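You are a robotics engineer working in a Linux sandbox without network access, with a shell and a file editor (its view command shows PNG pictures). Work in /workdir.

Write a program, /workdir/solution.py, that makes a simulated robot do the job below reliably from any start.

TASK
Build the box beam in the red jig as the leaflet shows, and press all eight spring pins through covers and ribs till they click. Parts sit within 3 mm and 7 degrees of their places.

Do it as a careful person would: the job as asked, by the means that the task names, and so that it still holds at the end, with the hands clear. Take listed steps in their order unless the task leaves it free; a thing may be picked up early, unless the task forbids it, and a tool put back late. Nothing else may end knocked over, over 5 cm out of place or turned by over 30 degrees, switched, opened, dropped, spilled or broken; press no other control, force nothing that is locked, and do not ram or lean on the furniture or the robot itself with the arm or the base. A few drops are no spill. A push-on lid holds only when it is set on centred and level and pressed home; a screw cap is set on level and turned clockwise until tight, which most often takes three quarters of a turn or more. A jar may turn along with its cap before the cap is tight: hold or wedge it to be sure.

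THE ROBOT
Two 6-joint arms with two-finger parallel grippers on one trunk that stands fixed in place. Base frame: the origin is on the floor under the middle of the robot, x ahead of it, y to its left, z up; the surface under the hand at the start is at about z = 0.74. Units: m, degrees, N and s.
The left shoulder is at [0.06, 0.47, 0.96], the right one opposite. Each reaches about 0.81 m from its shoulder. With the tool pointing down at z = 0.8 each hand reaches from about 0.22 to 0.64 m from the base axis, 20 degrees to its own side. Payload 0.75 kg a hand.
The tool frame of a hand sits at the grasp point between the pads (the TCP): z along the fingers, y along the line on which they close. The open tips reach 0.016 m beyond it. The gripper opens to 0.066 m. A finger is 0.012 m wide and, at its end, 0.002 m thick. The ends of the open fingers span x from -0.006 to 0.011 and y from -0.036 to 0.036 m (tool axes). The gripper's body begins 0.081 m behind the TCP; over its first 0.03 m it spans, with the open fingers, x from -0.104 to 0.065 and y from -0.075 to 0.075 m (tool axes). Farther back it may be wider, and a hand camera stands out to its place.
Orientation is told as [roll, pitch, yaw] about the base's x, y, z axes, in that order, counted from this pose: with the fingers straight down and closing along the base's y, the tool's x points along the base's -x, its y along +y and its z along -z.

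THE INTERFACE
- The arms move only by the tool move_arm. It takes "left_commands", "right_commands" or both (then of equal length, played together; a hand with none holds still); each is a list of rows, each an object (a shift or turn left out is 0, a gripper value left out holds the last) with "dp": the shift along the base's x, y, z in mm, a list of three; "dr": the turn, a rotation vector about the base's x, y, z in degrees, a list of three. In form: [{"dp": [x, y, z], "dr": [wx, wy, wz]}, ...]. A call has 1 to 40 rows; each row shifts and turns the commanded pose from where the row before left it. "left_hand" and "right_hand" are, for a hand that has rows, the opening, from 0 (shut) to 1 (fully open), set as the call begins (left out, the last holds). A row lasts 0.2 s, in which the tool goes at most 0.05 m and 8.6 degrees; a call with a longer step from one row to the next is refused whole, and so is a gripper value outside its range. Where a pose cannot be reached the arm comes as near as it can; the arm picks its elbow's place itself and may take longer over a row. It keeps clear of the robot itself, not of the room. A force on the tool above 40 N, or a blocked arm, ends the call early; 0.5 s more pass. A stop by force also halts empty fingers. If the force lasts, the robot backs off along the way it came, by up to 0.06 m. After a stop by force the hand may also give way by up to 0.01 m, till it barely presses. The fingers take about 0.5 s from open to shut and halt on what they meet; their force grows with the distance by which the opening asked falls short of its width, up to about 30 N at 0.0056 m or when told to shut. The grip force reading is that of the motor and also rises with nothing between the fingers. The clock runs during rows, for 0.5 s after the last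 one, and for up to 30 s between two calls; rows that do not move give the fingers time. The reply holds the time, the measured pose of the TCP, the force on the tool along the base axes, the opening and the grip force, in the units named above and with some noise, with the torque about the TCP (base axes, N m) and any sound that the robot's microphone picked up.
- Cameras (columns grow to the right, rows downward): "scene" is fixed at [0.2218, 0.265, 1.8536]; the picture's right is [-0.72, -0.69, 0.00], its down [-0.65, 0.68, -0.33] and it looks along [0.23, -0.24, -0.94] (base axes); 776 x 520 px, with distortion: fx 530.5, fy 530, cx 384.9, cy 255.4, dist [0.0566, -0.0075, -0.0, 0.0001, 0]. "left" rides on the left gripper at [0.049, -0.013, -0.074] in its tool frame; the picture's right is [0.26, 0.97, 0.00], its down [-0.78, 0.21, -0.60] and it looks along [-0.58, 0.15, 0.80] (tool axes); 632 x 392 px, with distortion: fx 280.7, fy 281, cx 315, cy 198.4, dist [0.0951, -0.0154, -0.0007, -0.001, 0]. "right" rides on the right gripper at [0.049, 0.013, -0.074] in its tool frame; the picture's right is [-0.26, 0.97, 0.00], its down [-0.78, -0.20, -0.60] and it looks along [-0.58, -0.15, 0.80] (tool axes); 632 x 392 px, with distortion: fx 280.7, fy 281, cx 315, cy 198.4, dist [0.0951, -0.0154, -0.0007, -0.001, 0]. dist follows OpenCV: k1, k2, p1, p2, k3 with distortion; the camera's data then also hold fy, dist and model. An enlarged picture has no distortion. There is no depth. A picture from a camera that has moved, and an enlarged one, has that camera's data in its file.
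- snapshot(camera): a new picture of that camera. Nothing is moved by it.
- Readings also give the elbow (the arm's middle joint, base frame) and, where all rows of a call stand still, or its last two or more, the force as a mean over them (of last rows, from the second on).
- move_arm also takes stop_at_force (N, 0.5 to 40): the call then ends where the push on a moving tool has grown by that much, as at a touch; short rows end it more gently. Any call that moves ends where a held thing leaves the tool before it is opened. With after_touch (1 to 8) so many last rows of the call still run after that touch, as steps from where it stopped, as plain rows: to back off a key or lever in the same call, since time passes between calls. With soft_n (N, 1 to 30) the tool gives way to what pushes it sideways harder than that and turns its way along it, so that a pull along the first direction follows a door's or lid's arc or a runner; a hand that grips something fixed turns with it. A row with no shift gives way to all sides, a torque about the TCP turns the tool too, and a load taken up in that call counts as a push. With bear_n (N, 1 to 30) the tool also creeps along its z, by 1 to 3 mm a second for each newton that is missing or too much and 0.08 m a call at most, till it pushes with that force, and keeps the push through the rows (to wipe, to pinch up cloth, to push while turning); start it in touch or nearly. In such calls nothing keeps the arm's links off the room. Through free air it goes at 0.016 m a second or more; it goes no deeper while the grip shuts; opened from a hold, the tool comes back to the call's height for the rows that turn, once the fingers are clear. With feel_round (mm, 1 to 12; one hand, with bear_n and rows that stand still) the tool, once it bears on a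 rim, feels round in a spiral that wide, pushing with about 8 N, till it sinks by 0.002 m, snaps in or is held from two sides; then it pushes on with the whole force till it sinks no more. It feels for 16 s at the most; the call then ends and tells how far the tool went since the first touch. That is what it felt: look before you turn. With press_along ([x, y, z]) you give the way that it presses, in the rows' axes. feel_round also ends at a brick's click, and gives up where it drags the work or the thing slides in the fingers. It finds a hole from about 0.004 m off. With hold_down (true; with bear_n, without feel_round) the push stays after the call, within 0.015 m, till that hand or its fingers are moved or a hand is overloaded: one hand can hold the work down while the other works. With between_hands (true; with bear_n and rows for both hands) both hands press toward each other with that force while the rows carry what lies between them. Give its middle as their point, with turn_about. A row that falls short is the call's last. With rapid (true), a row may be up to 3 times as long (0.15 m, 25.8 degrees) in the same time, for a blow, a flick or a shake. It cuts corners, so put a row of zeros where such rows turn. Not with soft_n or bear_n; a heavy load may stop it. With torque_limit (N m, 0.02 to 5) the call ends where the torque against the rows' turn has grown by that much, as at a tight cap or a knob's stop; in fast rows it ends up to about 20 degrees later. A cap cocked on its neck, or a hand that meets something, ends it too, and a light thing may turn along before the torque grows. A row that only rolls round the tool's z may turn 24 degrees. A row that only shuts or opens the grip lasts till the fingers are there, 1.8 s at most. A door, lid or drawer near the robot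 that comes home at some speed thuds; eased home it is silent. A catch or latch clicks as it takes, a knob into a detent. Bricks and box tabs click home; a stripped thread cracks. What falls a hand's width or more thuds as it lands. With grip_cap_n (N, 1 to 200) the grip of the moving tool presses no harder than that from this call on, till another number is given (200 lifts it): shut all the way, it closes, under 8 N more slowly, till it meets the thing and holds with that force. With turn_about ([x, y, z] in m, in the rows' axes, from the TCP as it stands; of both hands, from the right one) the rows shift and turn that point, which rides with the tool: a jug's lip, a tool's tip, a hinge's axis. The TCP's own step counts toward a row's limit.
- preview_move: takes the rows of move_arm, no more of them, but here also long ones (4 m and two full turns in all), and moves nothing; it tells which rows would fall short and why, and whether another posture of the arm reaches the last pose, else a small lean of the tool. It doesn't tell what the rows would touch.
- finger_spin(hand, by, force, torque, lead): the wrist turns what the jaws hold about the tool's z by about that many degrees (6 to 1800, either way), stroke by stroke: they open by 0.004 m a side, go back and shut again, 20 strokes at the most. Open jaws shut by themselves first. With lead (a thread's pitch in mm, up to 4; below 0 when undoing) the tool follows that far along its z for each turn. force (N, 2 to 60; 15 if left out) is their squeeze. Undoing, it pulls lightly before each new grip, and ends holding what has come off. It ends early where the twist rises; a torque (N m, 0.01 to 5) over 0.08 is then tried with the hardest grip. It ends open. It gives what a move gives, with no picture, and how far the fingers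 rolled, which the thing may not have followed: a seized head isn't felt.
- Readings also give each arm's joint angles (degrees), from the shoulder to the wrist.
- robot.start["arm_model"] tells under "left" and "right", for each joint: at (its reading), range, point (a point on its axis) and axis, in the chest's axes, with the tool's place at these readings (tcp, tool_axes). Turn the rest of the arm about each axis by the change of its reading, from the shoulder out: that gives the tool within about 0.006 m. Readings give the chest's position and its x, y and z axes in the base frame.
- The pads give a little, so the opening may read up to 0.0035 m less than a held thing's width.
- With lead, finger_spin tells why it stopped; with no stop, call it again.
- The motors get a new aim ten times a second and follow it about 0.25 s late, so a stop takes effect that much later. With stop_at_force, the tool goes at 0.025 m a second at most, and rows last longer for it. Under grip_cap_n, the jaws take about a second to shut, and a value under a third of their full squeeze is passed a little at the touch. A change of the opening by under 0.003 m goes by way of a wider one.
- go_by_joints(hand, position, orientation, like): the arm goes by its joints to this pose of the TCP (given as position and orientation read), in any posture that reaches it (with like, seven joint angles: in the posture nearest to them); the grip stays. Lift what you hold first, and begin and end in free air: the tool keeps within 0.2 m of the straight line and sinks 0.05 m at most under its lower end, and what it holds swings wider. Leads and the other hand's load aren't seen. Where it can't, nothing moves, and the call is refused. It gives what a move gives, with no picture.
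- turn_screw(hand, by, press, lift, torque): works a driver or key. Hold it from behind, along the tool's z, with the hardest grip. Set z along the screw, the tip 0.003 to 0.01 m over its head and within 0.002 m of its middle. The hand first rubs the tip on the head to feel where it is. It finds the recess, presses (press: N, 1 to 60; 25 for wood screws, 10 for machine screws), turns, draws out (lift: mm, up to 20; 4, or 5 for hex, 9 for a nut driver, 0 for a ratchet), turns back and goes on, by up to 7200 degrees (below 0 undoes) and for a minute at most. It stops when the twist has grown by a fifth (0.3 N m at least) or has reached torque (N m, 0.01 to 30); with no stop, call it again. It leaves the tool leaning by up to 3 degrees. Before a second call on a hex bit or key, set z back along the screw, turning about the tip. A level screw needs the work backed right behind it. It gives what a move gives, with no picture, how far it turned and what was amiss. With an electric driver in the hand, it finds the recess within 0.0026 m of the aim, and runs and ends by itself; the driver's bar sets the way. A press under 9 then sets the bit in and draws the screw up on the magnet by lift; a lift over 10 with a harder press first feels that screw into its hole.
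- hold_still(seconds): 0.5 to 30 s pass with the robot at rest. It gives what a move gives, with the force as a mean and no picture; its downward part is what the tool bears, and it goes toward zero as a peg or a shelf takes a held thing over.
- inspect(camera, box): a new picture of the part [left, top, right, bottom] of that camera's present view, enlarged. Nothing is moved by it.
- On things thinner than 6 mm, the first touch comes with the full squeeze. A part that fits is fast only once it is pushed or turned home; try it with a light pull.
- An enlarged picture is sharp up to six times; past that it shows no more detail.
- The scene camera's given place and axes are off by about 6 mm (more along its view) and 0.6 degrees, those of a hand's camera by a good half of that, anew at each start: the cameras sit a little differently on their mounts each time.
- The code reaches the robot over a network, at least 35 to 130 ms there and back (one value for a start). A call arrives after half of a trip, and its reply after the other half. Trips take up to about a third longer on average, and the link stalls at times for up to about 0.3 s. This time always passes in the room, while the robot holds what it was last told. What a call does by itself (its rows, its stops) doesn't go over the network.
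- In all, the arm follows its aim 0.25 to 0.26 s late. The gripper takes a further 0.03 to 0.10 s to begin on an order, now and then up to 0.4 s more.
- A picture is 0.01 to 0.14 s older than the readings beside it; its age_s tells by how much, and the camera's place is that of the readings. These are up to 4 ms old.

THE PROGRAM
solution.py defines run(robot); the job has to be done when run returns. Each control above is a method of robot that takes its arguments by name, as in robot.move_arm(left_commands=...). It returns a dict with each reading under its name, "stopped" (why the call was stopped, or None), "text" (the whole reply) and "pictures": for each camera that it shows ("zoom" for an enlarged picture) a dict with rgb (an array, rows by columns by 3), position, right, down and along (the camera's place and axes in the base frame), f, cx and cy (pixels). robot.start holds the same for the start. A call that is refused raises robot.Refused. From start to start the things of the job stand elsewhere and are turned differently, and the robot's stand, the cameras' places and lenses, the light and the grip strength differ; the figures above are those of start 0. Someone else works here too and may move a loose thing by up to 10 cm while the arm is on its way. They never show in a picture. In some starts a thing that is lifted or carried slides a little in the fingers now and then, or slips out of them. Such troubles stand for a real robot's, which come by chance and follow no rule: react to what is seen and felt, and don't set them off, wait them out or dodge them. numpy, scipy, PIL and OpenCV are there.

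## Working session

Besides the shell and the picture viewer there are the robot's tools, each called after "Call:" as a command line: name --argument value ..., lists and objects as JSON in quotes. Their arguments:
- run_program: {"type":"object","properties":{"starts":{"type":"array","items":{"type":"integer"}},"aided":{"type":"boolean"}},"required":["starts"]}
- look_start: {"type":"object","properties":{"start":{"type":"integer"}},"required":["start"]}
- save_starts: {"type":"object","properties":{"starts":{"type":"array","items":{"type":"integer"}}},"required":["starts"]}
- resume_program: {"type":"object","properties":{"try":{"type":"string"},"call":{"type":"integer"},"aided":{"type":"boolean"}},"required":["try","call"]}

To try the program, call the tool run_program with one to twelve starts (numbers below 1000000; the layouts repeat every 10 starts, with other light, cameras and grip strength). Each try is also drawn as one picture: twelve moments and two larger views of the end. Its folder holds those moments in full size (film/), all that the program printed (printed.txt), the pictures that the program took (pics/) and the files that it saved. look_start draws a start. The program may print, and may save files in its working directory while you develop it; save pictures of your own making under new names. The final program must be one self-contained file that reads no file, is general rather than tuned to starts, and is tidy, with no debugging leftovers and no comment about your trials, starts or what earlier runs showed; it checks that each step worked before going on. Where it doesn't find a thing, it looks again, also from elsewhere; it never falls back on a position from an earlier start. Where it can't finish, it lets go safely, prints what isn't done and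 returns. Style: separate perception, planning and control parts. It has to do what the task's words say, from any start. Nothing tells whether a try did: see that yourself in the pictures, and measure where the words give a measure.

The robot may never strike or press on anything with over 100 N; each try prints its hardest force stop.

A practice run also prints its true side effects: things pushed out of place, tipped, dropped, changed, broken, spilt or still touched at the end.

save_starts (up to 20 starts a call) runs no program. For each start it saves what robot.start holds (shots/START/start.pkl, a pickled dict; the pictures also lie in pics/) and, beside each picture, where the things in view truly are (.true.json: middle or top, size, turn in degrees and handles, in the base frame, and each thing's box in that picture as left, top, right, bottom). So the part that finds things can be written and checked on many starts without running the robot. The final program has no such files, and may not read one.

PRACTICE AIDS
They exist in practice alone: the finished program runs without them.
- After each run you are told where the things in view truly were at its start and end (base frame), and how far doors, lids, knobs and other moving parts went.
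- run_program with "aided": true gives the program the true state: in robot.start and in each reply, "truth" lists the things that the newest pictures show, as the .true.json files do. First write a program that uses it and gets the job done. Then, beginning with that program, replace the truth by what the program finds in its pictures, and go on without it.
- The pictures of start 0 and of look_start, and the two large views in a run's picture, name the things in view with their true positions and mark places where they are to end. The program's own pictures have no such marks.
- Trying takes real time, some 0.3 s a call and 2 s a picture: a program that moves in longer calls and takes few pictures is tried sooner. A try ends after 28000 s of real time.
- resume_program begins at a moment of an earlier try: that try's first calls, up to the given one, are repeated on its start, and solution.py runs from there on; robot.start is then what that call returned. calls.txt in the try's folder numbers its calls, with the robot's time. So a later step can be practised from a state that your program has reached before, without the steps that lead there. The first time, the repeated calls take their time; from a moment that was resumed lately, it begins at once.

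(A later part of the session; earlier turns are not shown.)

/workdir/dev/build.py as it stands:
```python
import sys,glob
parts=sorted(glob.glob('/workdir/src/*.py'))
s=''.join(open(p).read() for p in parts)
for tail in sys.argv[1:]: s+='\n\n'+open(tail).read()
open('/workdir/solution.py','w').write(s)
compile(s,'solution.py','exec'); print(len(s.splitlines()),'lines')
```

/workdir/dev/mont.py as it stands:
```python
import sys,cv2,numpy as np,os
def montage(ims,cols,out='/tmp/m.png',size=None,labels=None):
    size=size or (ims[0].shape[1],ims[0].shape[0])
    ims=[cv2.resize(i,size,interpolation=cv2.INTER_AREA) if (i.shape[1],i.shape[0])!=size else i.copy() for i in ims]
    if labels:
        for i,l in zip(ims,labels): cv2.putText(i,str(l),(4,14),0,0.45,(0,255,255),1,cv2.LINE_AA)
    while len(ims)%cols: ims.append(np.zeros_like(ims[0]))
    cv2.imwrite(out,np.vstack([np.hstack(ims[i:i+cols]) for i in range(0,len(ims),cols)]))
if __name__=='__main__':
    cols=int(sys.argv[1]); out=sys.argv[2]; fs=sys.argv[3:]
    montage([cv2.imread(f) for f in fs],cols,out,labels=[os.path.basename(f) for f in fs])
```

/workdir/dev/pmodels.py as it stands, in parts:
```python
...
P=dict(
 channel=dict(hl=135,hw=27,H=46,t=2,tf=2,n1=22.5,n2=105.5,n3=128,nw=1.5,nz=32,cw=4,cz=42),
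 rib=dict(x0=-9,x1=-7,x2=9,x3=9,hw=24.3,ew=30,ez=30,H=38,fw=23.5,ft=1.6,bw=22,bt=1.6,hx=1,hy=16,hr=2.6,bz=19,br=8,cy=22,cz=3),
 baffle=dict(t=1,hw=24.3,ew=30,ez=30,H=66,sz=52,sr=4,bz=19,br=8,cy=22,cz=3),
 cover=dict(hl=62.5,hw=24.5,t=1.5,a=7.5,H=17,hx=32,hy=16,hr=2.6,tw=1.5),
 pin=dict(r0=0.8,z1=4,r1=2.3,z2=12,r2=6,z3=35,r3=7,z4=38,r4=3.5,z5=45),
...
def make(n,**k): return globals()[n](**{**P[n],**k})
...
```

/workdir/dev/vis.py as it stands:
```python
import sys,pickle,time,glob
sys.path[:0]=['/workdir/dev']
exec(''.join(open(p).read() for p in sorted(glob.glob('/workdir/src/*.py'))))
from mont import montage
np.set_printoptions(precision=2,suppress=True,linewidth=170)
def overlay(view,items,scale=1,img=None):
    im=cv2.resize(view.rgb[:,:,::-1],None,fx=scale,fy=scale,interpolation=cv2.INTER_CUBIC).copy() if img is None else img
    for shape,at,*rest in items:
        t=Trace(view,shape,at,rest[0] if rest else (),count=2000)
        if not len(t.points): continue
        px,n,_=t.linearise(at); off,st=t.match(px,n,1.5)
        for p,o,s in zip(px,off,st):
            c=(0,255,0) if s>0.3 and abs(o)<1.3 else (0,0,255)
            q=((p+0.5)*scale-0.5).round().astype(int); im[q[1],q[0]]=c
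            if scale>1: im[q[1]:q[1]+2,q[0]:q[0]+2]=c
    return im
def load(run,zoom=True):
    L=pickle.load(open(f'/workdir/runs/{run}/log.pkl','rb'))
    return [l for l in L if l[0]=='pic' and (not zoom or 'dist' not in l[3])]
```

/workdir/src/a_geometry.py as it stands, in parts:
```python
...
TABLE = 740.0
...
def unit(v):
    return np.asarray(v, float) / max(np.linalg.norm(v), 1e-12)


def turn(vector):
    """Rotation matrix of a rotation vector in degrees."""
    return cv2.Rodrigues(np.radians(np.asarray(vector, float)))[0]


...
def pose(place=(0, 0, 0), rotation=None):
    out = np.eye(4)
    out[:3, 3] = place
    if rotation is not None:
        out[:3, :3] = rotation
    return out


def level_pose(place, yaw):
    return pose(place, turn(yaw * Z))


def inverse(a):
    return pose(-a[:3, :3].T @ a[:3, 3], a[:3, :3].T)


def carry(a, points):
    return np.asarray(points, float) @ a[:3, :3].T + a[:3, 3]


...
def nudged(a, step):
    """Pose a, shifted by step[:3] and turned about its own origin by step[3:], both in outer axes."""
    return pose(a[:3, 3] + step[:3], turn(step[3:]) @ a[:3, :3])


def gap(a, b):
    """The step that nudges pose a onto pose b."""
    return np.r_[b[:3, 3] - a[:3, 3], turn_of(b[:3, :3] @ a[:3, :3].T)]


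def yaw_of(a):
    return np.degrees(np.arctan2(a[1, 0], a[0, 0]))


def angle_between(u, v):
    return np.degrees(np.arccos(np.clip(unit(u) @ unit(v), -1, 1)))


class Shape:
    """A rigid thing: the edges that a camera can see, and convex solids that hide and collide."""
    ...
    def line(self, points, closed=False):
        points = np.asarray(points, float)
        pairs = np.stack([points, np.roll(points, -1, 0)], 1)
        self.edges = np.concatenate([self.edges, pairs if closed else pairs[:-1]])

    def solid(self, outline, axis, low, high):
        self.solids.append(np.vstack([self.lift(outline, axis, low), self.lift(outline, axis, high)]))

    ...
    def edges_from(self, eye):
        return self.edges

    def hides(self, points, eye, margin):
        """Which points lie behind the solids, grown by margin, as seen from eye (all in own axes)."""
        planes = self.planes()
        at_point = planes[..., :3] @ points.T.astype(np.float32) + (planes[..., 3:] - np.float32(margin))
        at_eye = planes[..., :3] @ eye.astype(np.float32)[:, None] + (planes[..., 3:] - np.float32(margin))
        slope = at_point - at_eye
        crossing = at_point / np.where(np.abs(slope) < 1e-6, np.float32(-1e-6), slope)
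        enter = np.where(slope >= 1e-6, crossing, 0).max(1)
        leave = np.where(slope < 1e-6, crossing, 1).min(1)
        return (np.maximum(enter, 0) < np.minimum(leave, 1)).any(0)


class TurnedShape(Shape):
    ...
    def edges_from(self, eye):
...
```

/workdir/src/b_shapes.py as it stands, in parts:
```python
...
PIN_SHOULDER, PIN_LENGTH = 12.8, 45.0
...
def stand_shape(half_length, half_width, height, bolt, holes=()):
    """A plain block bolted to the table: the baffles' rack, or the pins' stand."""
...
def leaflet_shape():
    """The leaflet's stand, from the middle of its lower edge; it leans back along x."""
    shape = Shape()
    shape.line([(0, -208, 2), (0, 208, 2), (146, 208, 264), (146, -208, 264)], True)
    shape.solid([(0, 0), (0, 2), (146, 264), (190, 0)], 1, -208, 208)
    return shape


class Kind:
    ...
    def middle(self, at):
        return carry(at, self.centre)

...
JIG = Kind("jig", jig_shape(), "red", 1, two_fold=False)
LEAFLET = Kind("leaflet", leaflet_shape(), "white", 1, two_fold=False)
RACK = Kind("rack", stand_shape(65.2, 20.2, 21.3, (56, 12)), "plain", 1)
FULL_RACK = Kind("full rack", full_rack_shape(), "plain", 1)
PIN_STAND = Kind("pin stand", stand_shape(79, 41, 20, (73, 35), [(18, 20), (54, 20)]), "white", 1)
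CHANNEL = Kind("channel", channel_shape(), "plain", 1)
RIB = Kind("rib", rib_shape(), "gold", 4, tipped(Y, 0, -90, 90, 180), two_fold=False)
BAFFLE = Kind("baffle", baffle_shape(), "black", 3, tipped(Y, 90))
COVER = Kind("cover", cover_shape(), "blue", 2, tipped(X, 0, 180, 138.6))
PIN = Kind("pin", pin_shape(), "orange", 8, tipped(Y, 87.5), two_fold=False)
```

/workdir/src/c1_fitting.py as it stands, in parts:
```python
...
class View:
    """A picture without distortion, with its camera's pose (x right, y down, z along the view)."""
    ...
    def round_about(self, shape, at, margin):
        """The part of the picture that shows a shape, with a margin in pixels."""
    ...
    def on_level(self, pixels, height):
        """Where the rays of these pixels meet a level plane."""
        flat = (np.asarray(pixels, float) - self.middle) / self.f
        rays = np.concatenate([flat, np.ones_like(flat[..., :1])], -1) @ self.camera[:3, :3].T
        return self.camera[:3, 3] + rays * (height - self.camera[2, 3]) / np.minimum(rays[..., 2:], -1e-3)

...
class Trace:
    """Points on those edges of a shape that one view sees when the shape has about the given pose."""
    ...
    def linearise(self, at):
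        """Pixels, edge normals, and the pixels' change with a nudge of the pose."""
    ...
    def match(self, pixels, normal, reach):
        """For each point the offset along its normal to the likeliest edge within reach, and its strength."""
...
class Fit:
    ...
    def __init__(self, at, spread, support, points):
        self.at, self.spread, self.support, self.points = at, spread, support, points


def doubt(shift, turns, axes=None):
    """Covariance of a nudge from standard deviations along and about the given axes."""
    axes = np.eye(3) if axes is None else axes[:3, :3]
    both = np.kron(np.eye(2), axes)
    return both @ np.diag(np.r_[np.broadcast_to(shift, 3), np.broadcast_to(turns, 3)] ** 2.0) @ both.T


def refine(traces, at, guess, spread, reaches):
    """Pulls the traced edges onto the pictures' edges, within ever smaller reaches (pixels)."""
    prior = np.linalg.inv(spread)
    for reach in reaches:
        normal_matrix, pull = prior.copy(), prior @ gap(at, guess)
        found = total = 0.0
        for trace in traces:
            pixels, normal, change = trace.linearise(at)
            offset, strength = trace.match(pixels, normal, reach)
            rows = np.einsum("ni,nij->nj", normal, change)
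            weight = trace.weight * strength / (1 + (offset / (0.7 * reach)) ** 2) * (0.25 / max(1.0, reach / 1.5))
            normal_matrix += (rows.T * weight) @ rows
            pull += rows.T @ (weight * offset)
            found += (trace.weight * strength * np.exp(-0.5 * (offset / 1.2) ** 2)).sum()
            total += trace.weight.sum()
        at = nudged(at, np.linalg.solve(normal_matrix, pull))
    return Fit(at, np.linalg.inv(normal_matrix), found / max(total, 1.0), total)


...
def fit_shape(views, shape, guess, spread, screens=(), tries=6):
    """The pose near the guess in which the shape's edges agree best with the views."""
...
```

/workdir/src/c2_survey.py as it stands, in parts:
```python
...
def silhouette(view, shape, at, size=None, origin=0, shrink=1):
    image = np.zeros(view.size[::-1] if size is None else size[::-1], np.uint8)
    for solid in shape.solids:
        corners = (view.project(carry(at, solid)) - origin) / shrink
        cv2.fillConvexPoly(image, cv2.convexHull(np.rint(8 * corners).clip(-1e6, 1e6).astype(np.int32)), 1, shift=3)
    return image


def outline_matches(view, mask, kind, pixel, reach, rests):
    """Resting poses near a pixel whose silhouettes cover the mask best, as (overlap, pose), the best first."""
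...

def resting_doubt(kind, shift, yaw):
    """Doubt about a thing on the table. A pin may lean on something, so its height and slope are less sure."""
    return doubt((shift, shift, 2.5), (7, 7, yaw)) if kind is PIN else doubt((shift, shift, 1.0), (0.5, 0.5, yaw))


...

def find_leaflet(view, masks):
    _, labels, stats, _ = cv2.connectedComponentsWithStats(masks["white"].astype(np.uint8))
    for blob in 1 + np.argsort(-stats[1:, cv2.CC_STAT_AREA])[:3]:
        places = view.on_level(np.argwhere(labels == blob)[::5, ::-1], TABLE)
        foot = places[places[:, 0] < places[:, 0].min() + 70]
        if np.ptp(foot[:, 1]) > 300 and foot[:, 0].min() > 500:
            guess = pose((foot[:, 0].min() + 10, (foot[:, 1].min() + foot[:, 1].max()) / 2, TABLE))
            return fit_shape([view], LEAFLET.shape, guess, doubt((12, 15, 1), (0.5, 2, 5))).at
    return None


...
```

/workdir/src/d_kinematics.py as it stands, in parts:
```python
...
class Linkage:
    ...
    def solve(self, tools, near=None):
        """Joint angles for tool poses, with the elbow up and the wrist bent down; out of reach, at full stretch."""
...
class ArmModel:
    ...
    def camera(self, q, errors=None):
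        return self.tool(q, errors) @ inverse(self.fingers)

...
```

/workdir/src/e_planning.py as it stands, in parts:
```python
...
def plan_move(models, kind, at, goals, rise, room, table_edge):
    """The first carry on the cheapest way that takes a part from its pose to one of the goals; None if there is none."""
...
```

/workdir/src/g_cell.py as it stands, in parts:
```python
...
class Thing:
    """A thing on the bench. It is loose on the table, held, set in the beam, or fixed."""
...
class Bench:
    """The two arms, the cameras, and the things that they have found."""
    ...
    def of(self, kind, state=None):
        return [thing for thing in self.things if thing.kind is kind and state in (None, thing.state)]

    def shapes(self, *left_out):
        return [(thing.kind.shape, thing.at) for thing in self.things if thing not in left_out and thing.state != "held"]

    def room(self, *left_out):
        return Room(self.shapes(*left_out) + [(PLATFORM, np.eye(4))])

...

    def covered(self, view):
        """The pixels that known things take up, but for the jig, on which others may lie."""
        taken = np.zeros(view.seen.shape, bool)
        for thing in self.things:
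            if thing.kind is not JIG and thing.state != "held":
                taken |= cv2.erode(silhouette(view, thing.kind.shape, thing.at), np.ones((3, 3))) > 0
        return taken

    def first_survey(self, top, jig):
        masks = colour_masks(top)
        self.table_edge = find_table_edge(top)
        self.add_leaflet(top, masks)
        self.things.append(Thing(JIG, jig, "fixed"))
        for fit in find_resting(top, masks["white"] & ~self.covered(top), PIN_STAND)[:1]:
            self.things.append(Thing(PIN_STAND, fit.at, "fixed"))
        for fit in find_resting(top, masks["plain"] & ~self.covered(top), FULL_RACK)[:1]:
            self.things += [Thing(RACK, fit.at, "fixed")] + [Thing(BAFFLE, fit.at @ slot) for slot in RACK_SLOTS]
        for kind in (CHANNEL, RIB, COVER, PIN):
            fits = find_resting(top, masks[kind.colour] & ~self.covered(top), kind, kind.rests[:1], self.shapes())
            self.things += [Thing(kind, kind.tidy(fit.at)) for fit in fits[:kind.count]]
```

```bash
cd /workdir
cat > dev/offline.py <<'E'
from vis import *
def bench(k,run='016'):
    o=pickle.load(open(f'/workdir/runs/{run}_start{k}/log.pkl','rb'))
    class R: start=o['start']
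    b=Bench(R)
    for a,e,f in zip(b.arms,o['errors'],o['fingers']): a.model.errors=e; a.model.fingers=f
    rgb,f,m,cam,seen=o['top']; top=View(dict(rgb=rgb,f=f,cx=m[0],cy=m[1]),cam); top.seen=seen
    b.first_survey(top,o['jig'])
    return b,top,o
E
cat > /tmp/c.py <<'E'
import sys; sys.path.insert(0,'/workdir/dev')
from offline import *
ims=[]
for k in range(10):
    b,top,o=bench(k)
    errs=[]
    for t in o['start']['truth']:
        kind=dict(channel=CHANNEL,rib=RIB,plate=BAFFLE,cover=COVER,pin=PIN)[t['name'].split()[-1]]
        c=1000*np.array(t['centre']); th=min(b.of(kind),key=lambda x:np.linalg.norm(kind.middle(x.at)-c))
        d=kind.middle(th.at)-c
        if kind is PIN: a=angle_between(th.at[:3,2],(turn(t['yaw']*Z)@turn(t['tilt']*X))[:,2])
        else: a=(yaw_of(th.at)-t['yaw']+180/len(kind.twins))%(360/len(kind.twins))-180/len(kind.twins)
        errs.append('%s(%.0f,%.0f,%.0f|%.0f)'%(kind.name[:2],*d,a))
    print(k,'edge %.0f'%b.table_edge,'jig',o['jig'][:2,3].round(),len(b.things),' '.join(errs))
    pickle.dump(([(t.kind.name,t.at,t.state) for t in b.things],b.table_edge),open(f'/tmp/things{k}.pkl','wb'))
    ims.append(np.rot90(overlay(top,[(t.kind.shape,t.at) for t in b.things])).copy())
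montage([ims[i] for i in(3,7,8,4)],2,size=(1000,515))
E
python3 /tmp/c.py
```

```text
0 edge 289 jig [558. 110.] 22 ch(3,-0,-1|-0) ri(3,-0,-0|1) ri(3,-0,-0|-0) ri(2,1,-0|0) ri(2,-1,-0|0) ba(2,1,1|0) ba(2,1,0|0) ba(2,1,-0|0) co(5,1,0|0) co(4,1,0|0) pi(5,2,0|1) pi(2,-1,0|1) pi(2,5,0|2) pi(5,1,1|1) pi(4,3,1|1) pi(3,1,0|175)
1 edge 236 jig [507.   7.] 22 ch(1,-4,0|0) ri(1,-3,-0|-0) ri(1,-1,0|0) ri(1,-2,-0|-0) ri(-1,-3,-0|1) ba(-0,-2,1|0) ba(-0,-2,0|0) ba(0,-2,-0|0) co(3,-1,0|-0) co(1,-2,1|0) pi(3,-4,1|0) pi(3,-5,1|3) pi(3,-3,1|0) pi(3,-6,0|1) pi(1,-5,0|1) pi(2,-4,0|16)
2 edge 235 jig [505. -35.] 22 ch(-0,4,-0|0) ri(-2,4,-0|-0) ri(-0,4,-0|0) ri(-1,5,-0|1) ri(-1,5,0|-0) ba(-1,5,0|0) ba(-1,5,0|0) ba(-1,5,0|0) co(1,5,0|0) co(1,5,0|0) pi(0,5,0|2) pi(1,5,1|3) pi(3,11,-0|174) pi(1,4,0|1) pi(0,5,1|4) pi(0,4,0|1)
3 edge 236 jig [504.  12.] 22 ch(-1,1,-0|0) ri(-1,-0,-0|0) ri(-2,1,-0|1) ri(-3,2,-0|-0) ri(-2,1,-0|1) ba(-1,0,-0|0) ba(-1,0,-0|0) ba(-1,0,-0|0) co(-1,2,0|0) co(-1,3,0|-0) pi(-5,7,-4|119) pi(0,2,-1|1) pi(-1,2,1|2) pi(-0,4,0|0) pi(-1,1,-1|4) pi(-2,3,-0|0)
4 edge 241 jig [510. -46.] 22 ch(4,-5,-0|-0) ri(7,-6,-0|-0) ri(6,-6,0|0) ri(6,-5,-0|-0) ri(6,-5,-0|-1) ba(6,-6,0|-0) ba(6,-6,-0|-0) ba(6,-6,-0|-0) co(4,-5,0|-0) co(4,-6,0|0) pi(2,-7,-0|3) pi(4,-5,0|4) pi(3,-5,0|1) pi(2,-5,1|0) pi(5,-6,-5|10) pi(3,-7,1|16)
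5 edge 240 jig [510.  57.] 22 ch(5,-2,-1|-1) ri(7,-2,-0|-1) ri(8,-4,-0|-0) ri(8,-4,-0|-0) ri(5,-5,-0|-1) ba(7,-5,-0|-1) ba(7,-5,-0|-1) ba(6,-5,-0|-1) co(2,-3,0|-0) co(1,-3,0|-0) pi(4,-4,-1|4) pi(5,-4,0|1) pi(4,-1,1|1) pi(2,-2,1|0) pi(2,-5,-0|4) pi(3,-3,0|2)
6 edge 281 jig [552. 109.] 22 ch(-3,-0,-0|-1) ri(-4,1,-0|-1) ri(-2,-2,0|-1) ri(-2,-1,-0|-0) ri(-2,0,-0|-0) ba(-1,-1,0|-0) ba(-1,-1,0|-0) ba(-1,-1,-0|-0) co(-7,1,0|-0) co(-7,-1,0|-0) pi(-5,-2,1|4) pi(-8,-2,1|2) pi(-6,2,0|4) pi(-6,-0,1|1) pi(-5,-1,1|4) pi(-5,-0,-0|2)
7 edge 286 jig [560. -89.] 22 ch(2,-1,1|1) ri(1,2,0|0) ri(-1,3,-0|2) ri(-1,3,0|1) ri(-1,1,0|1) ba(0,3,1|1) ba(1,3,0|1) ba(1,3,0|1) co(8,-3,1|1) co(7,-2,1|1) pi(6,-3,0|2) pi(5,-1,-4|7) pi(5,-4,1|1) pi(7,-0,0|175) pi(8,1,-1|9) pi(8,4,1|1)
8 edge 287 jig [556.  10.] 22 ch(1,-0,-1|0) ri(0,-0,-0|0) ri(192,34,-0|-95) ri(1,0,-0|0) ri(1,-0,-0|1) ba(1,-0,-0|0) ba(1,-0,-0|0) ba(1,-0,-0|0) co(1,1,0|0) co(1,1,1|-1) pi(1,0,0|2) pi(1,-7,-8|152) pi(-1,0,1|2) pi(-0,0,0|1) pi(1,-1,-9|35) pi(0,1,0|1)
9 edge 283 jig [555.   8.] 22 ch(-1,0,-1|-1) ri(2,-0,-0|-1) ri(4,-1,-0|-0) ri(1,-4,-0|-1) ri(4,-1,-0|-1) ba(3,-2,0|-0) ba(3,-2,0|-0) ba(2,-2,-0|-0) co(-4,1,0|-1) co(-4,-0,1|-1) pi(-3,-3,1|5) pi(-6,-3,0|1) pi(-5,0,-0|3) pi(-2,-3,1|2) pi(-6,1,0|1) pi(-1,0,0|2)
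```

View /tmp/m.png

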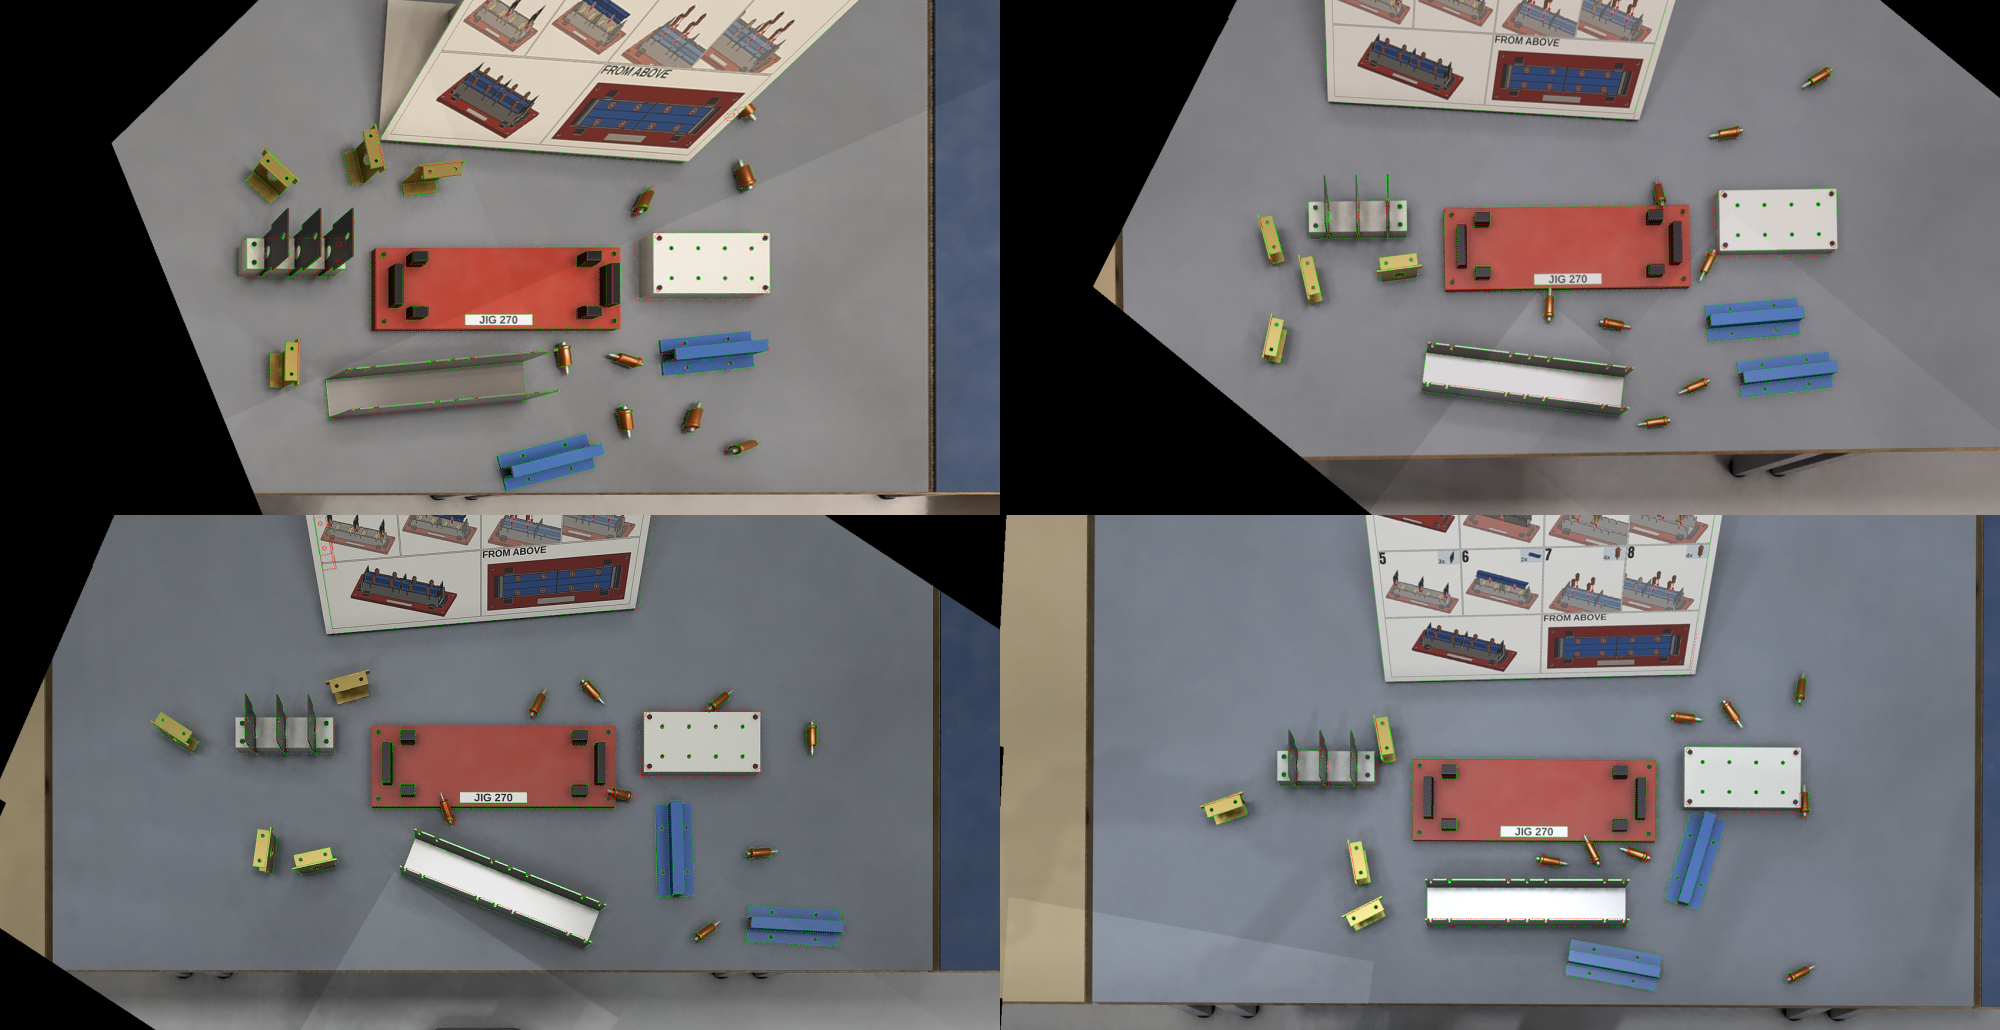

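```bash
cd /workdir; cat > /tmp/c.py <<'E'
import sys; sys.path.insert(0,'/workdir/dev')
from offline import *
import pmodels as pm
def calibrate(make,P,obs,sig=4.0,reaches=(8,6,5,4,3,3,2,2,1.5,1.5,1.2,1.2),posesig=((5,5,0.3),(0.1,0.1,2))):
    keys=list(P); p0=np.array([P[k] for k in keys],float)
    for reach in reaches:
        base=make(**P); alt=[make(**{**P,k:P[k]+0.01}) for k in keys]
        n=len(keys); N=n+6*len(obs); H=np.zeros((N,N)); b=np.zeros(N)
        H[:n,:n]+=np.eye(n)/sig**2; b[:n]+=(p0-np.array([P[k] for k in keys]))/sig**2
        sup=[]
        for i,(v,at) in enumerate(obs):
            sl=slice(n+6*i,n+6*i+6); H[sl,sl]+=np.linalg.inv(doubt(*posesig))*100**np.array([0,0,1,1,1,0])
            t=Trace(v,base,at,(),count=1000)
            px,nr,ch=t.linearise(at); off,st=t.match(px,nr,reach)
            rows=np.einsum('ni,nij->nj',nr,ch); eye=carry(inverse(at),v.camera[:3,3])
            J=np.zeros((len(px),N)); J[:,sl]=rows
            for j,a in enumerate(alt):
                e=a.edges_from(eye); q=e[t.edge,0]+t.part[:,None]*(e[t.edge,1]-e[t.edge,0])
                J[:,j]=(rows[:,:3]*(((q-t.points)/0.01)@at[:3,:3].T)).sum(1)
            w=t.weight*st/(1+(off/(0.7*reach))**2)*0.25
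            H+=(J.T*w)@J; b+=J.T@(w*off); sup.append((t.weight*st*np.exp(-.5*(off/1.2)**2)).sum()/t.weight.sum())
        d=np.linalg.solve(H,b)
        for j,k in enumerate(keys): P[k]+=float(d[j])
        for i,o in enumerate(obs): o[1]=nudged(o[1],d[n+6*i:n+6*i+6])
    print({k:round(v,1) for k,v in P.items()},np.array(sup))
S=[];Lf=[];Rk=[]
lev=lambda a: level_pose((*a[:2,3],740),yaw_of(a))
for k in range(10):
    b,top,o=bench(k); S.append([top,lev(b.of(PIN_STAND)[0].at)]); Lf.append([top,lev(b.of(LEAFLET)[0].at)])
calibrate(lambda hl,hw,H,bx,by,h1,h2,hy: stand_shape(hl,hw,H,(bx,by),[(h1,hy),(h2,hy)]),dict(hl=79,hw=41,H=20,bx=73,by=35,h1=18,h2=54,hy=20),S)
def lf(w,d,z0):
    s=Shape(); s.line([(d,-w,264),(0,-w,z0),(0,w,z0),(d,w,264)]); s.solid([(0,0),(0,2),(146,264),(190,0)],1,-200,200); return s
calibrate(lf,dict(w=212,d=146,z0=2),Lf,sig=10)
E
python3 /tmp/c.py
```

```text
Traceback (most recent call last):
  File "/tmp/c.py", line 3, in <module>
    import pmodels as pm
  File "/workdir/dev/pmodels.py", line 1, in <module>
    from a_geometry import *
ModuleNotFoundError: No module named 'a_geometry'
```

```bash
cd /workdir; sed -i '/import pmodels/d' /tmp/c.py; cp /tmp/c.py dev/caldims.py; python3 /tmp/c.py
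```

```text
{'hl': 78.0, 'hw': 40.2, 'H': 15.8, 'bx': 75.1, 'by': 37.2, 'h1': 18.0, 'h2': 53.9, 'hy': 20.0} [0.83 0.8  0.87 0.77 0.8  0.81 0.82 0.78 0.82 0.81]
{'w': 211.1, 'd': 152.6, 'z0': -1.0} [0.93 0.93 0.94 0.92 0.94 0.91 0.85 0.78 0.76 0.95]
```

```bash
cd /workdir; python3 - <<'E'
p='/workdir/src/b_shapes.py'; s=open(p).read()
s=s.replace("stand_shape(79, 41, 20, (73, 35), [(18, 20), (54, 20)])","stand_shape(78, 40.2, 16, (75, 37), [(18, 20), (54, 20)])")
s=s.replace("[(0, -208, 2), (0, 208, 2), (146, 208, 264), (146, -208, 264)], True","[(152, -211, 264), (0, -211, 0), (0, 211, 0), (152, 211, 264)]")
s=s.replace("shape.solid([(0, 0), (0, 2), (146, 264), (190, 0)], 1, -208, 208)","shape.solid([(0, 0), (152, 264), (190, 0)], 1, -211, 211)")
open(p,'w').write(s)
p='/workdir/src/a_geometry.py'; s=open(p).read()
s=s.replace('''    def hides(self''','''    def heights(self, at, places):
        """How high the solids reach over places on the table, given the shape's pose."""
        planes = self.planes().astype(float)
        normals = planes[..., :3] @ at[:3, :3].T
        level = normals[..., :2] @ (places - at[:2, 3]).T + planes[..., 3:]
        crossing = -level / np.where(np.abs(normals[..., 2:]) < 1e-4, 1e-4, normals[..., 2:])
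        tops = np.where(normals[..., 2:] > -1e-4, crossing, np.inf).min(1)
        bottoms = np.where(normals[..., 2:] <= -1e-4, crossing, -np.inf).max(1)
        return np.where(tops > bottoms, tops + at[2, 3], TABLE).max(0)

    def hides(self''')
open(p,'w').write(s)
p='/workdir/src/c2_survey.py'; s=open(p).read()
a=s.index('def resting_doubt'); b=s.index('def find_leaflet')
s=s[:a]+'''def lay_pin(eye, at, things):
    """A pin seen in this pose from the eye, as it would lie on the table and on the jig or the beam under it."""
    along = np.array([0, 4, 9, PIN_SHOULDER, 18, 24, 30, 35.4, 38.5, PIN_LENGTH]) - 25
    radii = np.array([0.7, 2.1, 2.1, 6, 6, 6, 6, 7, 7, 3.5])
    middle, heading, slopes = carry(at, 25 * Z), unit(at[:3, 2] * [1, 1, 0]), np.radians(np.arange(-30, 31, 1.5))[:, None]
    for _ in range(2):
        places = middle[:2] + along[:, None] * heading[:2]
        ground = np.max([np.full(len(along), TABLE)] + [shape.heights(there, places) for shape, there in things], axis=0)
        ground = np.where(ground > ground.min() + 13, ground.min(), ground)
        heights = (ground + radii * np.cos(slopes) - along * np.sin(slopes)).max(1)
        middle = middle + (eye - middle) * (heights.min() - middle[2]) / (eye[2] - middle[2])
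    axis = heading * np.cos(slopes[heights.argmin()]) + Z * np.sin(slopes[heights.argmin()])
    level = np.cross(Z, heading)
    return pose(middle - 25 * axis, np.c_[np.cross(level, axis), level, axis])


def resting_doubt(kind, at, shift, yaw):
    """Doubt about a thing on the table. A pin may lean on something, so its height and slope are less sure."""
    if kind is not PIN:
        return doubt((shift, shift, 1.0), (0.5, 0.5, yaw))
    leaning = abs(PIN.middle(at)[2] - TABLE - 6.3) > 1.2
    return doubt((shift, shift, 1 + 2 * leaning), (2 + 6 * leaning, 2 + 6 * leaning, yaw), lever=-22 * at[:3, 2])


def best_resting_fit(view, mask, kind, pixel, reach, rests, screens):
    """The best fit of a thing that rests near a pixel, trying the poses whose silhouettes match; None if none does."""
    guesses, fits = [], []
    for overlap, guess in outline_matches(view, mask, kind, pixel, reach, rests):
        if overlap < 0.2 or len(guesses) >= 2 + 2 * (len(rests) > 1):
            break
        if all(np.linalg.norm(gap(guess, other)[3:]) > 25 for _, other in guesses):
            guesses.append((overlap, guess))
            if kind is PIN:
                guesses.append((overlap, guess @ pose((0, 0, 51), turn(180 * X))))
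    for overlap, guess in guesses:
        guess = lay_pin(view.camera[:3, 3], guess, screens) if kind is PIN else guess
        part = view.round_about(kind.shape, guess, 25)
        fits.append(fit_shape([part], kind.shape, guess, resting_doubt(kind, guess, 4, 7), screens, 3))
        fits[-1].merit = fits[-1].support + 0.25 * overlap
    return max(fits, key=lambda fit: fit.merit, default=None)


def find_resting(view, mask, kind, rests=None, screens=()):
    """All things of a kind that rest on the table where the mask shows their colour, as fits, the best first."""
    rests, mask, fits = rests or kind.rests, mask.copy(), []
    middle = view.on_level(view.size / 2, TABLE)
    area = silhouette(view, kind.shape, pose(middle) @ rests[0]).sum()
    scale = view.f / np.linalg.norm(middle - view.camera[:3, 3])
    for _ in range(3 * kind.count + 8):
        _, labels, stats, centres = cv2.connectedComponentsWithStats(mask.astype(np.uint8))
        sizes = stats[1:, cv2.CC_STAT_AREA] / area
        if not (sizes > 0.15).any():
            break
        blob = 1 + np.argmin(np.where(sizes > 0.15, np.abs(np.log(sizes)), np.inf))
        fit = best_resting_fit(view, mask, kind, centres[blob], min(stats[blob, 2:4].max() / scale / 2, 150), rests, screens)
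        spent = labels == blob
        if fit and fit.support > 0.3:
            fits.append(fit)
            covered = cv2.dilate(silhouette(view, kind.shape, fit.at), np.ones((7, 7))) > 0
            spent = covered if (covered & spent).sum() > 0.05 * area else spent
        mask &= ~spent
    fits.sort(key=lambda fit: -fit.merit)
    return [fit for k, fit in enumerate(fits) if not any(kind.overlap(fit.at, other.at) for other in fits[:k])]


'''+s[b:]
open(p,'w').write(s)
p='/workdir/src/c1_fitting.py'; s=open(p).read()
a=s.index('def doubt'); b=s.index('def refine')
s=s[:a]+'''def doubt(shift, turns, axes=None, lever=(0, 0, 0)):
    """Covariance of a nudge from standard deviations along and about some axes. The lever leads from pivot to origin."""
    both = np.kron(np.eye(2), np.eye(3) if axes is None else axes[:3, :3])
    both[:3, 3:] = np.cross(both[3:, 3:].T, lever).T * (np.pi / 180)
    return both @ np.diag(np.r_[np.broadcast_to(shift, 3), np.broadcast_to(turns, 3)] ** 2.0) @ both.T


'''+s[b:]
s=s.replace("self.at, self.spread, self.support, self.points = at, spread, support, points","self.at, self.spread, self.support, self.points, self.merit = at, spread, support, points, support")
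open(p,'w').write(s)
p='/workdir/src/g_cell.py'; s=open(p).read()
s=s.replace('''                taken |= cv2.erode(silhouette(view, thing.kind.shape, thing.at), np.ones((3, 3))) > 0
''','''                rim = 7 if thing.state == "fixed" else 1
                taken |= cv2.dilate(silhouette(view, thing.kind.shape, thing.at), np.ones((rim, rim))) > 0
''')
s=s.replace('''            fits = find_resting(top, masks[kind.colour] & ~self.covered(top), kind, kind.rests[:1], self.shapes())
''','''            mask = masks[kind.colour] if kind is PIN else masks[kind.colour] & ~self.covered(top)
            fits = find_resting(top, mask & ~self.covered(top, LEAFLET), kind, kind.rests[:1], self.shapes())
''')
s=s.replace('''    def covered(self, view):
        """The pixels that known things take up, but for the jig, on which others may lie."""''','''    def covered(self, view, *kinds):
        """The pixels that known things of these kinds take up; with none named, all but the jig, which others may lie on."""''')
s=s.replace('''if thing.kind is not JIG and thing.state != "held":''','''if (thing.kind in kinds if kinds else thing.kind is not JIG) and thing.state != "held":''')
open(p,'w').write(s)
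E
cat > dev/check_survey.py <<'E'
import sys; sys.path.insert(0,'/workdir/dev')
from offline import *
ims=[]
for k in range(10):
    t0=time.time(); b,top,o=bench(k); t0=time.time()-t0
    errs=[];D=[]
    for t in o['start']['truth']:
        kind=dict(channel=CHANNEL,rib=RIB,plate=BAFFLE,cover=COVER,pin=PIN)[t['name'].split()[-1]]
        c=1000*np.array(t['centre']); th=min(b.of(kind),key=lambda x:np.linalg.norm(kind.middle(x.at)-c))
        d=kind.middle(th.at)-c
        if kind is PIN: a=angle_between(th.at[:3,2],(turn(t['yaw']*Z)@turn(t['tilt']*X))[:,2])
        else: a=(yaw_of(th.at)-t['yaw']+180/len(kind.twins))%(360/len(kind.twins))-180/len(kind.twins)
        if np.linalg.norm(d[:2])>11 or abs(d[2])>2 or abs(a)>6: errs.append('%s(%.0f,%.0f,%.0f|%.0f)'%(kind.name[:2],*d,a))
    print(k,'%.0fs'%t0,'edge %.0f'%b.table_edge,len(b.things),' '.join(errs))
    pickle.dump(([(t.kind.name,t.at,t.state) for t in b.things],b.table_edge),open(f'/workdir/dev/things{k}.pkl','wb'))
E
python3 dev/check_survey.py
```

```text
0 3s edge 289 22 pi(3,1,1|174)
1 3s edge 236 22 pi(2,-4,0|16)
2 4s edge 235 22 
3 3s edge 236 21 pi(-91,6,1|153)
4 3s edge 241 22 pi(3,-7,1|17)
5 4s edge 240 22 
6 4s edge 281 22 
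7 3s edge 286 22 pi(7,-0,0|174) pi(8,0,-2|14)
8 3s edge 287 22 pi(0,0,-2|8) pi(1,-0,-2|14)
9 4s edge 283 22 
```

```bash
cd /workdir; cat >> dev/offline.py <<'E'
KINDS={k.name:k for k in (JIG,LEAFLET,RACK,PIN_STAND,CHANNEL,RIB,BAFFLE,COVER,PIN)}
def quick(k,run='016'):
    o=pickle.load(open(f'/workdir/runs/{run}_start{k}/log.pkl','rb'))
    class R: start=o['start']
    b=Bench(R)
    for a,e,f in zip(b.arms,o['errors'],o['fingers']): a.model.errors=e; a.model.fingers=f
    T,b.table_edge=pickle.load(open(f'/workdir/dev/things{k}.pkl','rb'))
    b.things=[Thing(KINDS[n],at,s) for n,at,s in T]
    return b
E
cat > /tmp/p.py <<'E'
import sys; sys.path.insert(0,'/workdir/dev')
from offline import *
def desc(m,at):
    t=at@m.grasp.tool
    return '%s t%.0f%s o%.0f'%(m.side[0],angle_between(t[:3,2],-Z),'H' if t[2,0]>0 else 'L',m.opening)
for k in map(int,sys.argv[1:]):
    b=quick(k); C=b.of(JIG)[0].at@pose((0,0,10)); models=[a.model for a in b.arms]
    steps=[(CHANNEL,C,25)]+[(RIB,C@level_pose((x,0,2),yaw),55) for x,yaw in((33,0),(95,180),(-33,180),(-95,0))]
    steps+=[(BAFFLE,C@pose((x,0,2)),55) for x in (128,0,-128)]+[(COVER,C@pose((x,0,40)),40) for x in(64,-64)]
    steps+=[(PIN,C@pose((s*x,y,35)),30) for s in(1,-1) for x in (94,34) for y in(-16.5,16.5)]
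    print('layout',k)
    for kind,goal,rise in steps:
        goals=[goal@level_pose((0,0,0),a) for a in range(0,360,15)] if kind is PIN else [goal@t for t in kind.twins]
        t0=time.time(); out=''
        loose=[t for t in b.of(kind,'loose') if not t.failures]
        if not loose: print('  none left',kind.name); continue
        th=min(loose,key=lambda t:np.linalg.norm(t.at[:3,3]-goal[:3,3]))
        out='%s (%.0f,%.0f): '%(kind.name,*th.at[:2,3])
        for n in range(3):
            m=plan_move(models,kind,th.at,goals,rise,b.room(th),b.table_edge)
            if not m: out+=' NO PLAN'; th.failures=1; break
            out+=' [%.1f %s'%(m.cost,desc(m,th.at))
            if m.final: out+=' -> %s]'%desc(m,m.destination); th.at=m.destination; th.state='set'; break
            if m.taker: out+=' hand (%.0f,%.0f) -> %s]'%(*m.destination[:2,3],desc(m.taker,m.taker.destination)); th.at=m.taker.destination; th.state='set'; break
            out+=' stage (%.0f,%.0f)]'%tuple(m.destination[:2,3]); th.at=m.destination
        print('  %.1fs'%(time.time()-t0),out)
E
python3 /tmp/p.py 0 7
```

```text
layout 0
  0.0s channel (421,64):  [0.1 l t33H o66 -> l t33H o66]
  0.0s rib (492,151):  [0.3 l t25L o30 -> l t25L o30]
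  0.0s rib (445,263):  [0.4 l t0H o38 -> l t0L o38]
  0.0s rib (339,298):  [0.3 l t33H o38 -> l t33H o38]
  0.0s rib (503,558):  [2.3 l t46L o38 -> l t46L o38]
  0.0s baffle (597,351):  [0.0 l t15L o22 -> l t15L o22]
  0.0s baffle (597,391):  [0.3 l t25L o22 -> l t25L o22]
  0.4s baffle (597,431):  [1.0 l t15H o22 hand (330,60) -> r t58H o16]
  0.1s cover (472,-160):  [0.3 r t40L o35 stage (371,88)] [0.0 l t25L o35 -> l t25L o35]
  0.1s cover (357,-182):  [0.9 r t40L o35 stage (371,88)] [0.6 l t40L o35 -> l t40L o35]
  0.1s pin (652,64):  NO PLAN
  0.2s pin (481,66):  [0.2 l t18L o32 stage (330,31)] [0.0 l t44L o32 -> l t44H o32]
  0.0s pin (310,220):  [0.3 l t37H o32 -> l t50L o32]
  0.2s pin (396,-95):  [0.0 r t18L o32 stage (408,-21)] [0.0 l t37H o32 -> l t50L o32]
  0.1s pin (630,-242):  NO PLAN
  0.0s pin (425,-245):  [0.5 r t37L o32 -> r t50H o32]
  0.2s pin (503,-268):  [0.0 r t18H o32 stage (408,-21)] [0.0 l t49L o32 -> l t38H o32]
  0.2s pin (586,-319):  [0.0 r t18L o32 stage (408,-21)] [0.0 l t37L o32 -> l t50H o32]
layout 7
  0.0s channel (377,-30):  [0.9 r t25H o66 -> r t25H o66]
  0.4s rib (528,139):  [0.7 l t33L o30 stage (355,0)] [0.4 r t40L o38 -> r t40L o38]
  0.3s rib (510,256):  NO PLAN
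  0.3s rib (564,308):  [0.0 l t15H o38 stage (355,0)] [0.0 r t25L o38 -> r t25L o38]
  0.3s rib (430,303):  [0.0 l t15H o38 stage (355,0)] [0.0 r t15L o38 -> r t15L o38]
  0.0s baffle (596,153):  [0.3 l t46H o22 -> l t46H o22]
  0.6s baffle (595,193):  [0.5 l t25H o22 hand (400,0) -> r t52L o16]
  0.5s baffle (595,233):  [1.6 l t25H o22 hand (400,0) -> r t52L o16]
  0.0s cover (464,-342):  [0.9 r t46L o35 -> r t46L o35]
  0.0s cover (390,-386):  [0.0 r t33L o35 -> r t33L o35]
  0.0s pin (506,-66):  [0.8 r t45L o32 -> r t50H o32]
  0.0s pin (452,-177):  [0.4 r t22L o32 -> r t65H o32]
  0.2s pin (657,-211):  [1.5 r t12H o32 stage (368,-7)] [0.0 r t44L o32 -> r t44H o32]
  0.0s pin (515,-269):  [0.4 r t12H o32 -> r t75L o32]
  0.1s pin (711,-282):  NO PLAN
  0.0s pin (364,-240):  [0.0 r t43L o32 -> r t44H o32]
  0.0s pin (321,-184):  [0.2 r t37H o32 -> r t50L o32]
  0.1s pin (778,-407):  NO PLAN
```

```bash
cd /workdir; python3 /tmp/p.py 1 2 3 4 5 6 8 9 | grep -E "layout|NO PLAN|none|\[([3-9]|[1-9][0-9])\.[0-9] "
```

```text
layout 1
  0.3s rib (610,99):  NO PLAN
  0.3s rib (639,183):  NO PLAN
  0.1s cover (627,-81):  NO PLAN
  0.2s pin (440,-89):  [3.8 r t22L o19 -> r t65H o19]
  0.2s pin (548,-190):  NO PLAN
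layout 2
  0.1s pin (611,-93):  NO PLAN
  0.2s pin (602,-227):  [3.7 r t12H o19 -> r t75L o19]
  0.2s pin (577,-375):  NO PLAN
  0.2s pin (698,-287):  NO PLAN
layout 3
  0.3s rib (643,111):  NO PLAN
  none left pin
layout 4
  0.2s pin (532,-412):  NO PLAN
layout 5
  0.1s pin (644,98):  NO PLAN
  0.1s pin (633,-87):  NO PLAN
  0.2s pin (507,-129):  [3.9 r t22L o19 -> r t65H o19]
  0.2s pin (670,-156):  NO PLAN
layout 6
  0.2s pin (492,67):  NO PLAN
  0.2s pin (616,29):  NO PLAN
  0.2s pin (663,-273):  NO PLAN
layout 8
  0.4s rib (656,202):  NO PLAN
  0.2s pin (516,82):  [3.4 l t51L o19 -> l t65H o19]
  0.2s pin (663,-62):  NO PLAN
  0.2s pin (639,-140):  NO PLAN
  0.2s pin (660,-315):  NO PLAN
layout 9
  0.3s rib (709,130):  NO PLAN
  0.2s pin (495,-24):  NO PLAN
  0.2s pin (635,-84):  NO PLAN
  0.2s pin (630,-215):  NO PLAN
```

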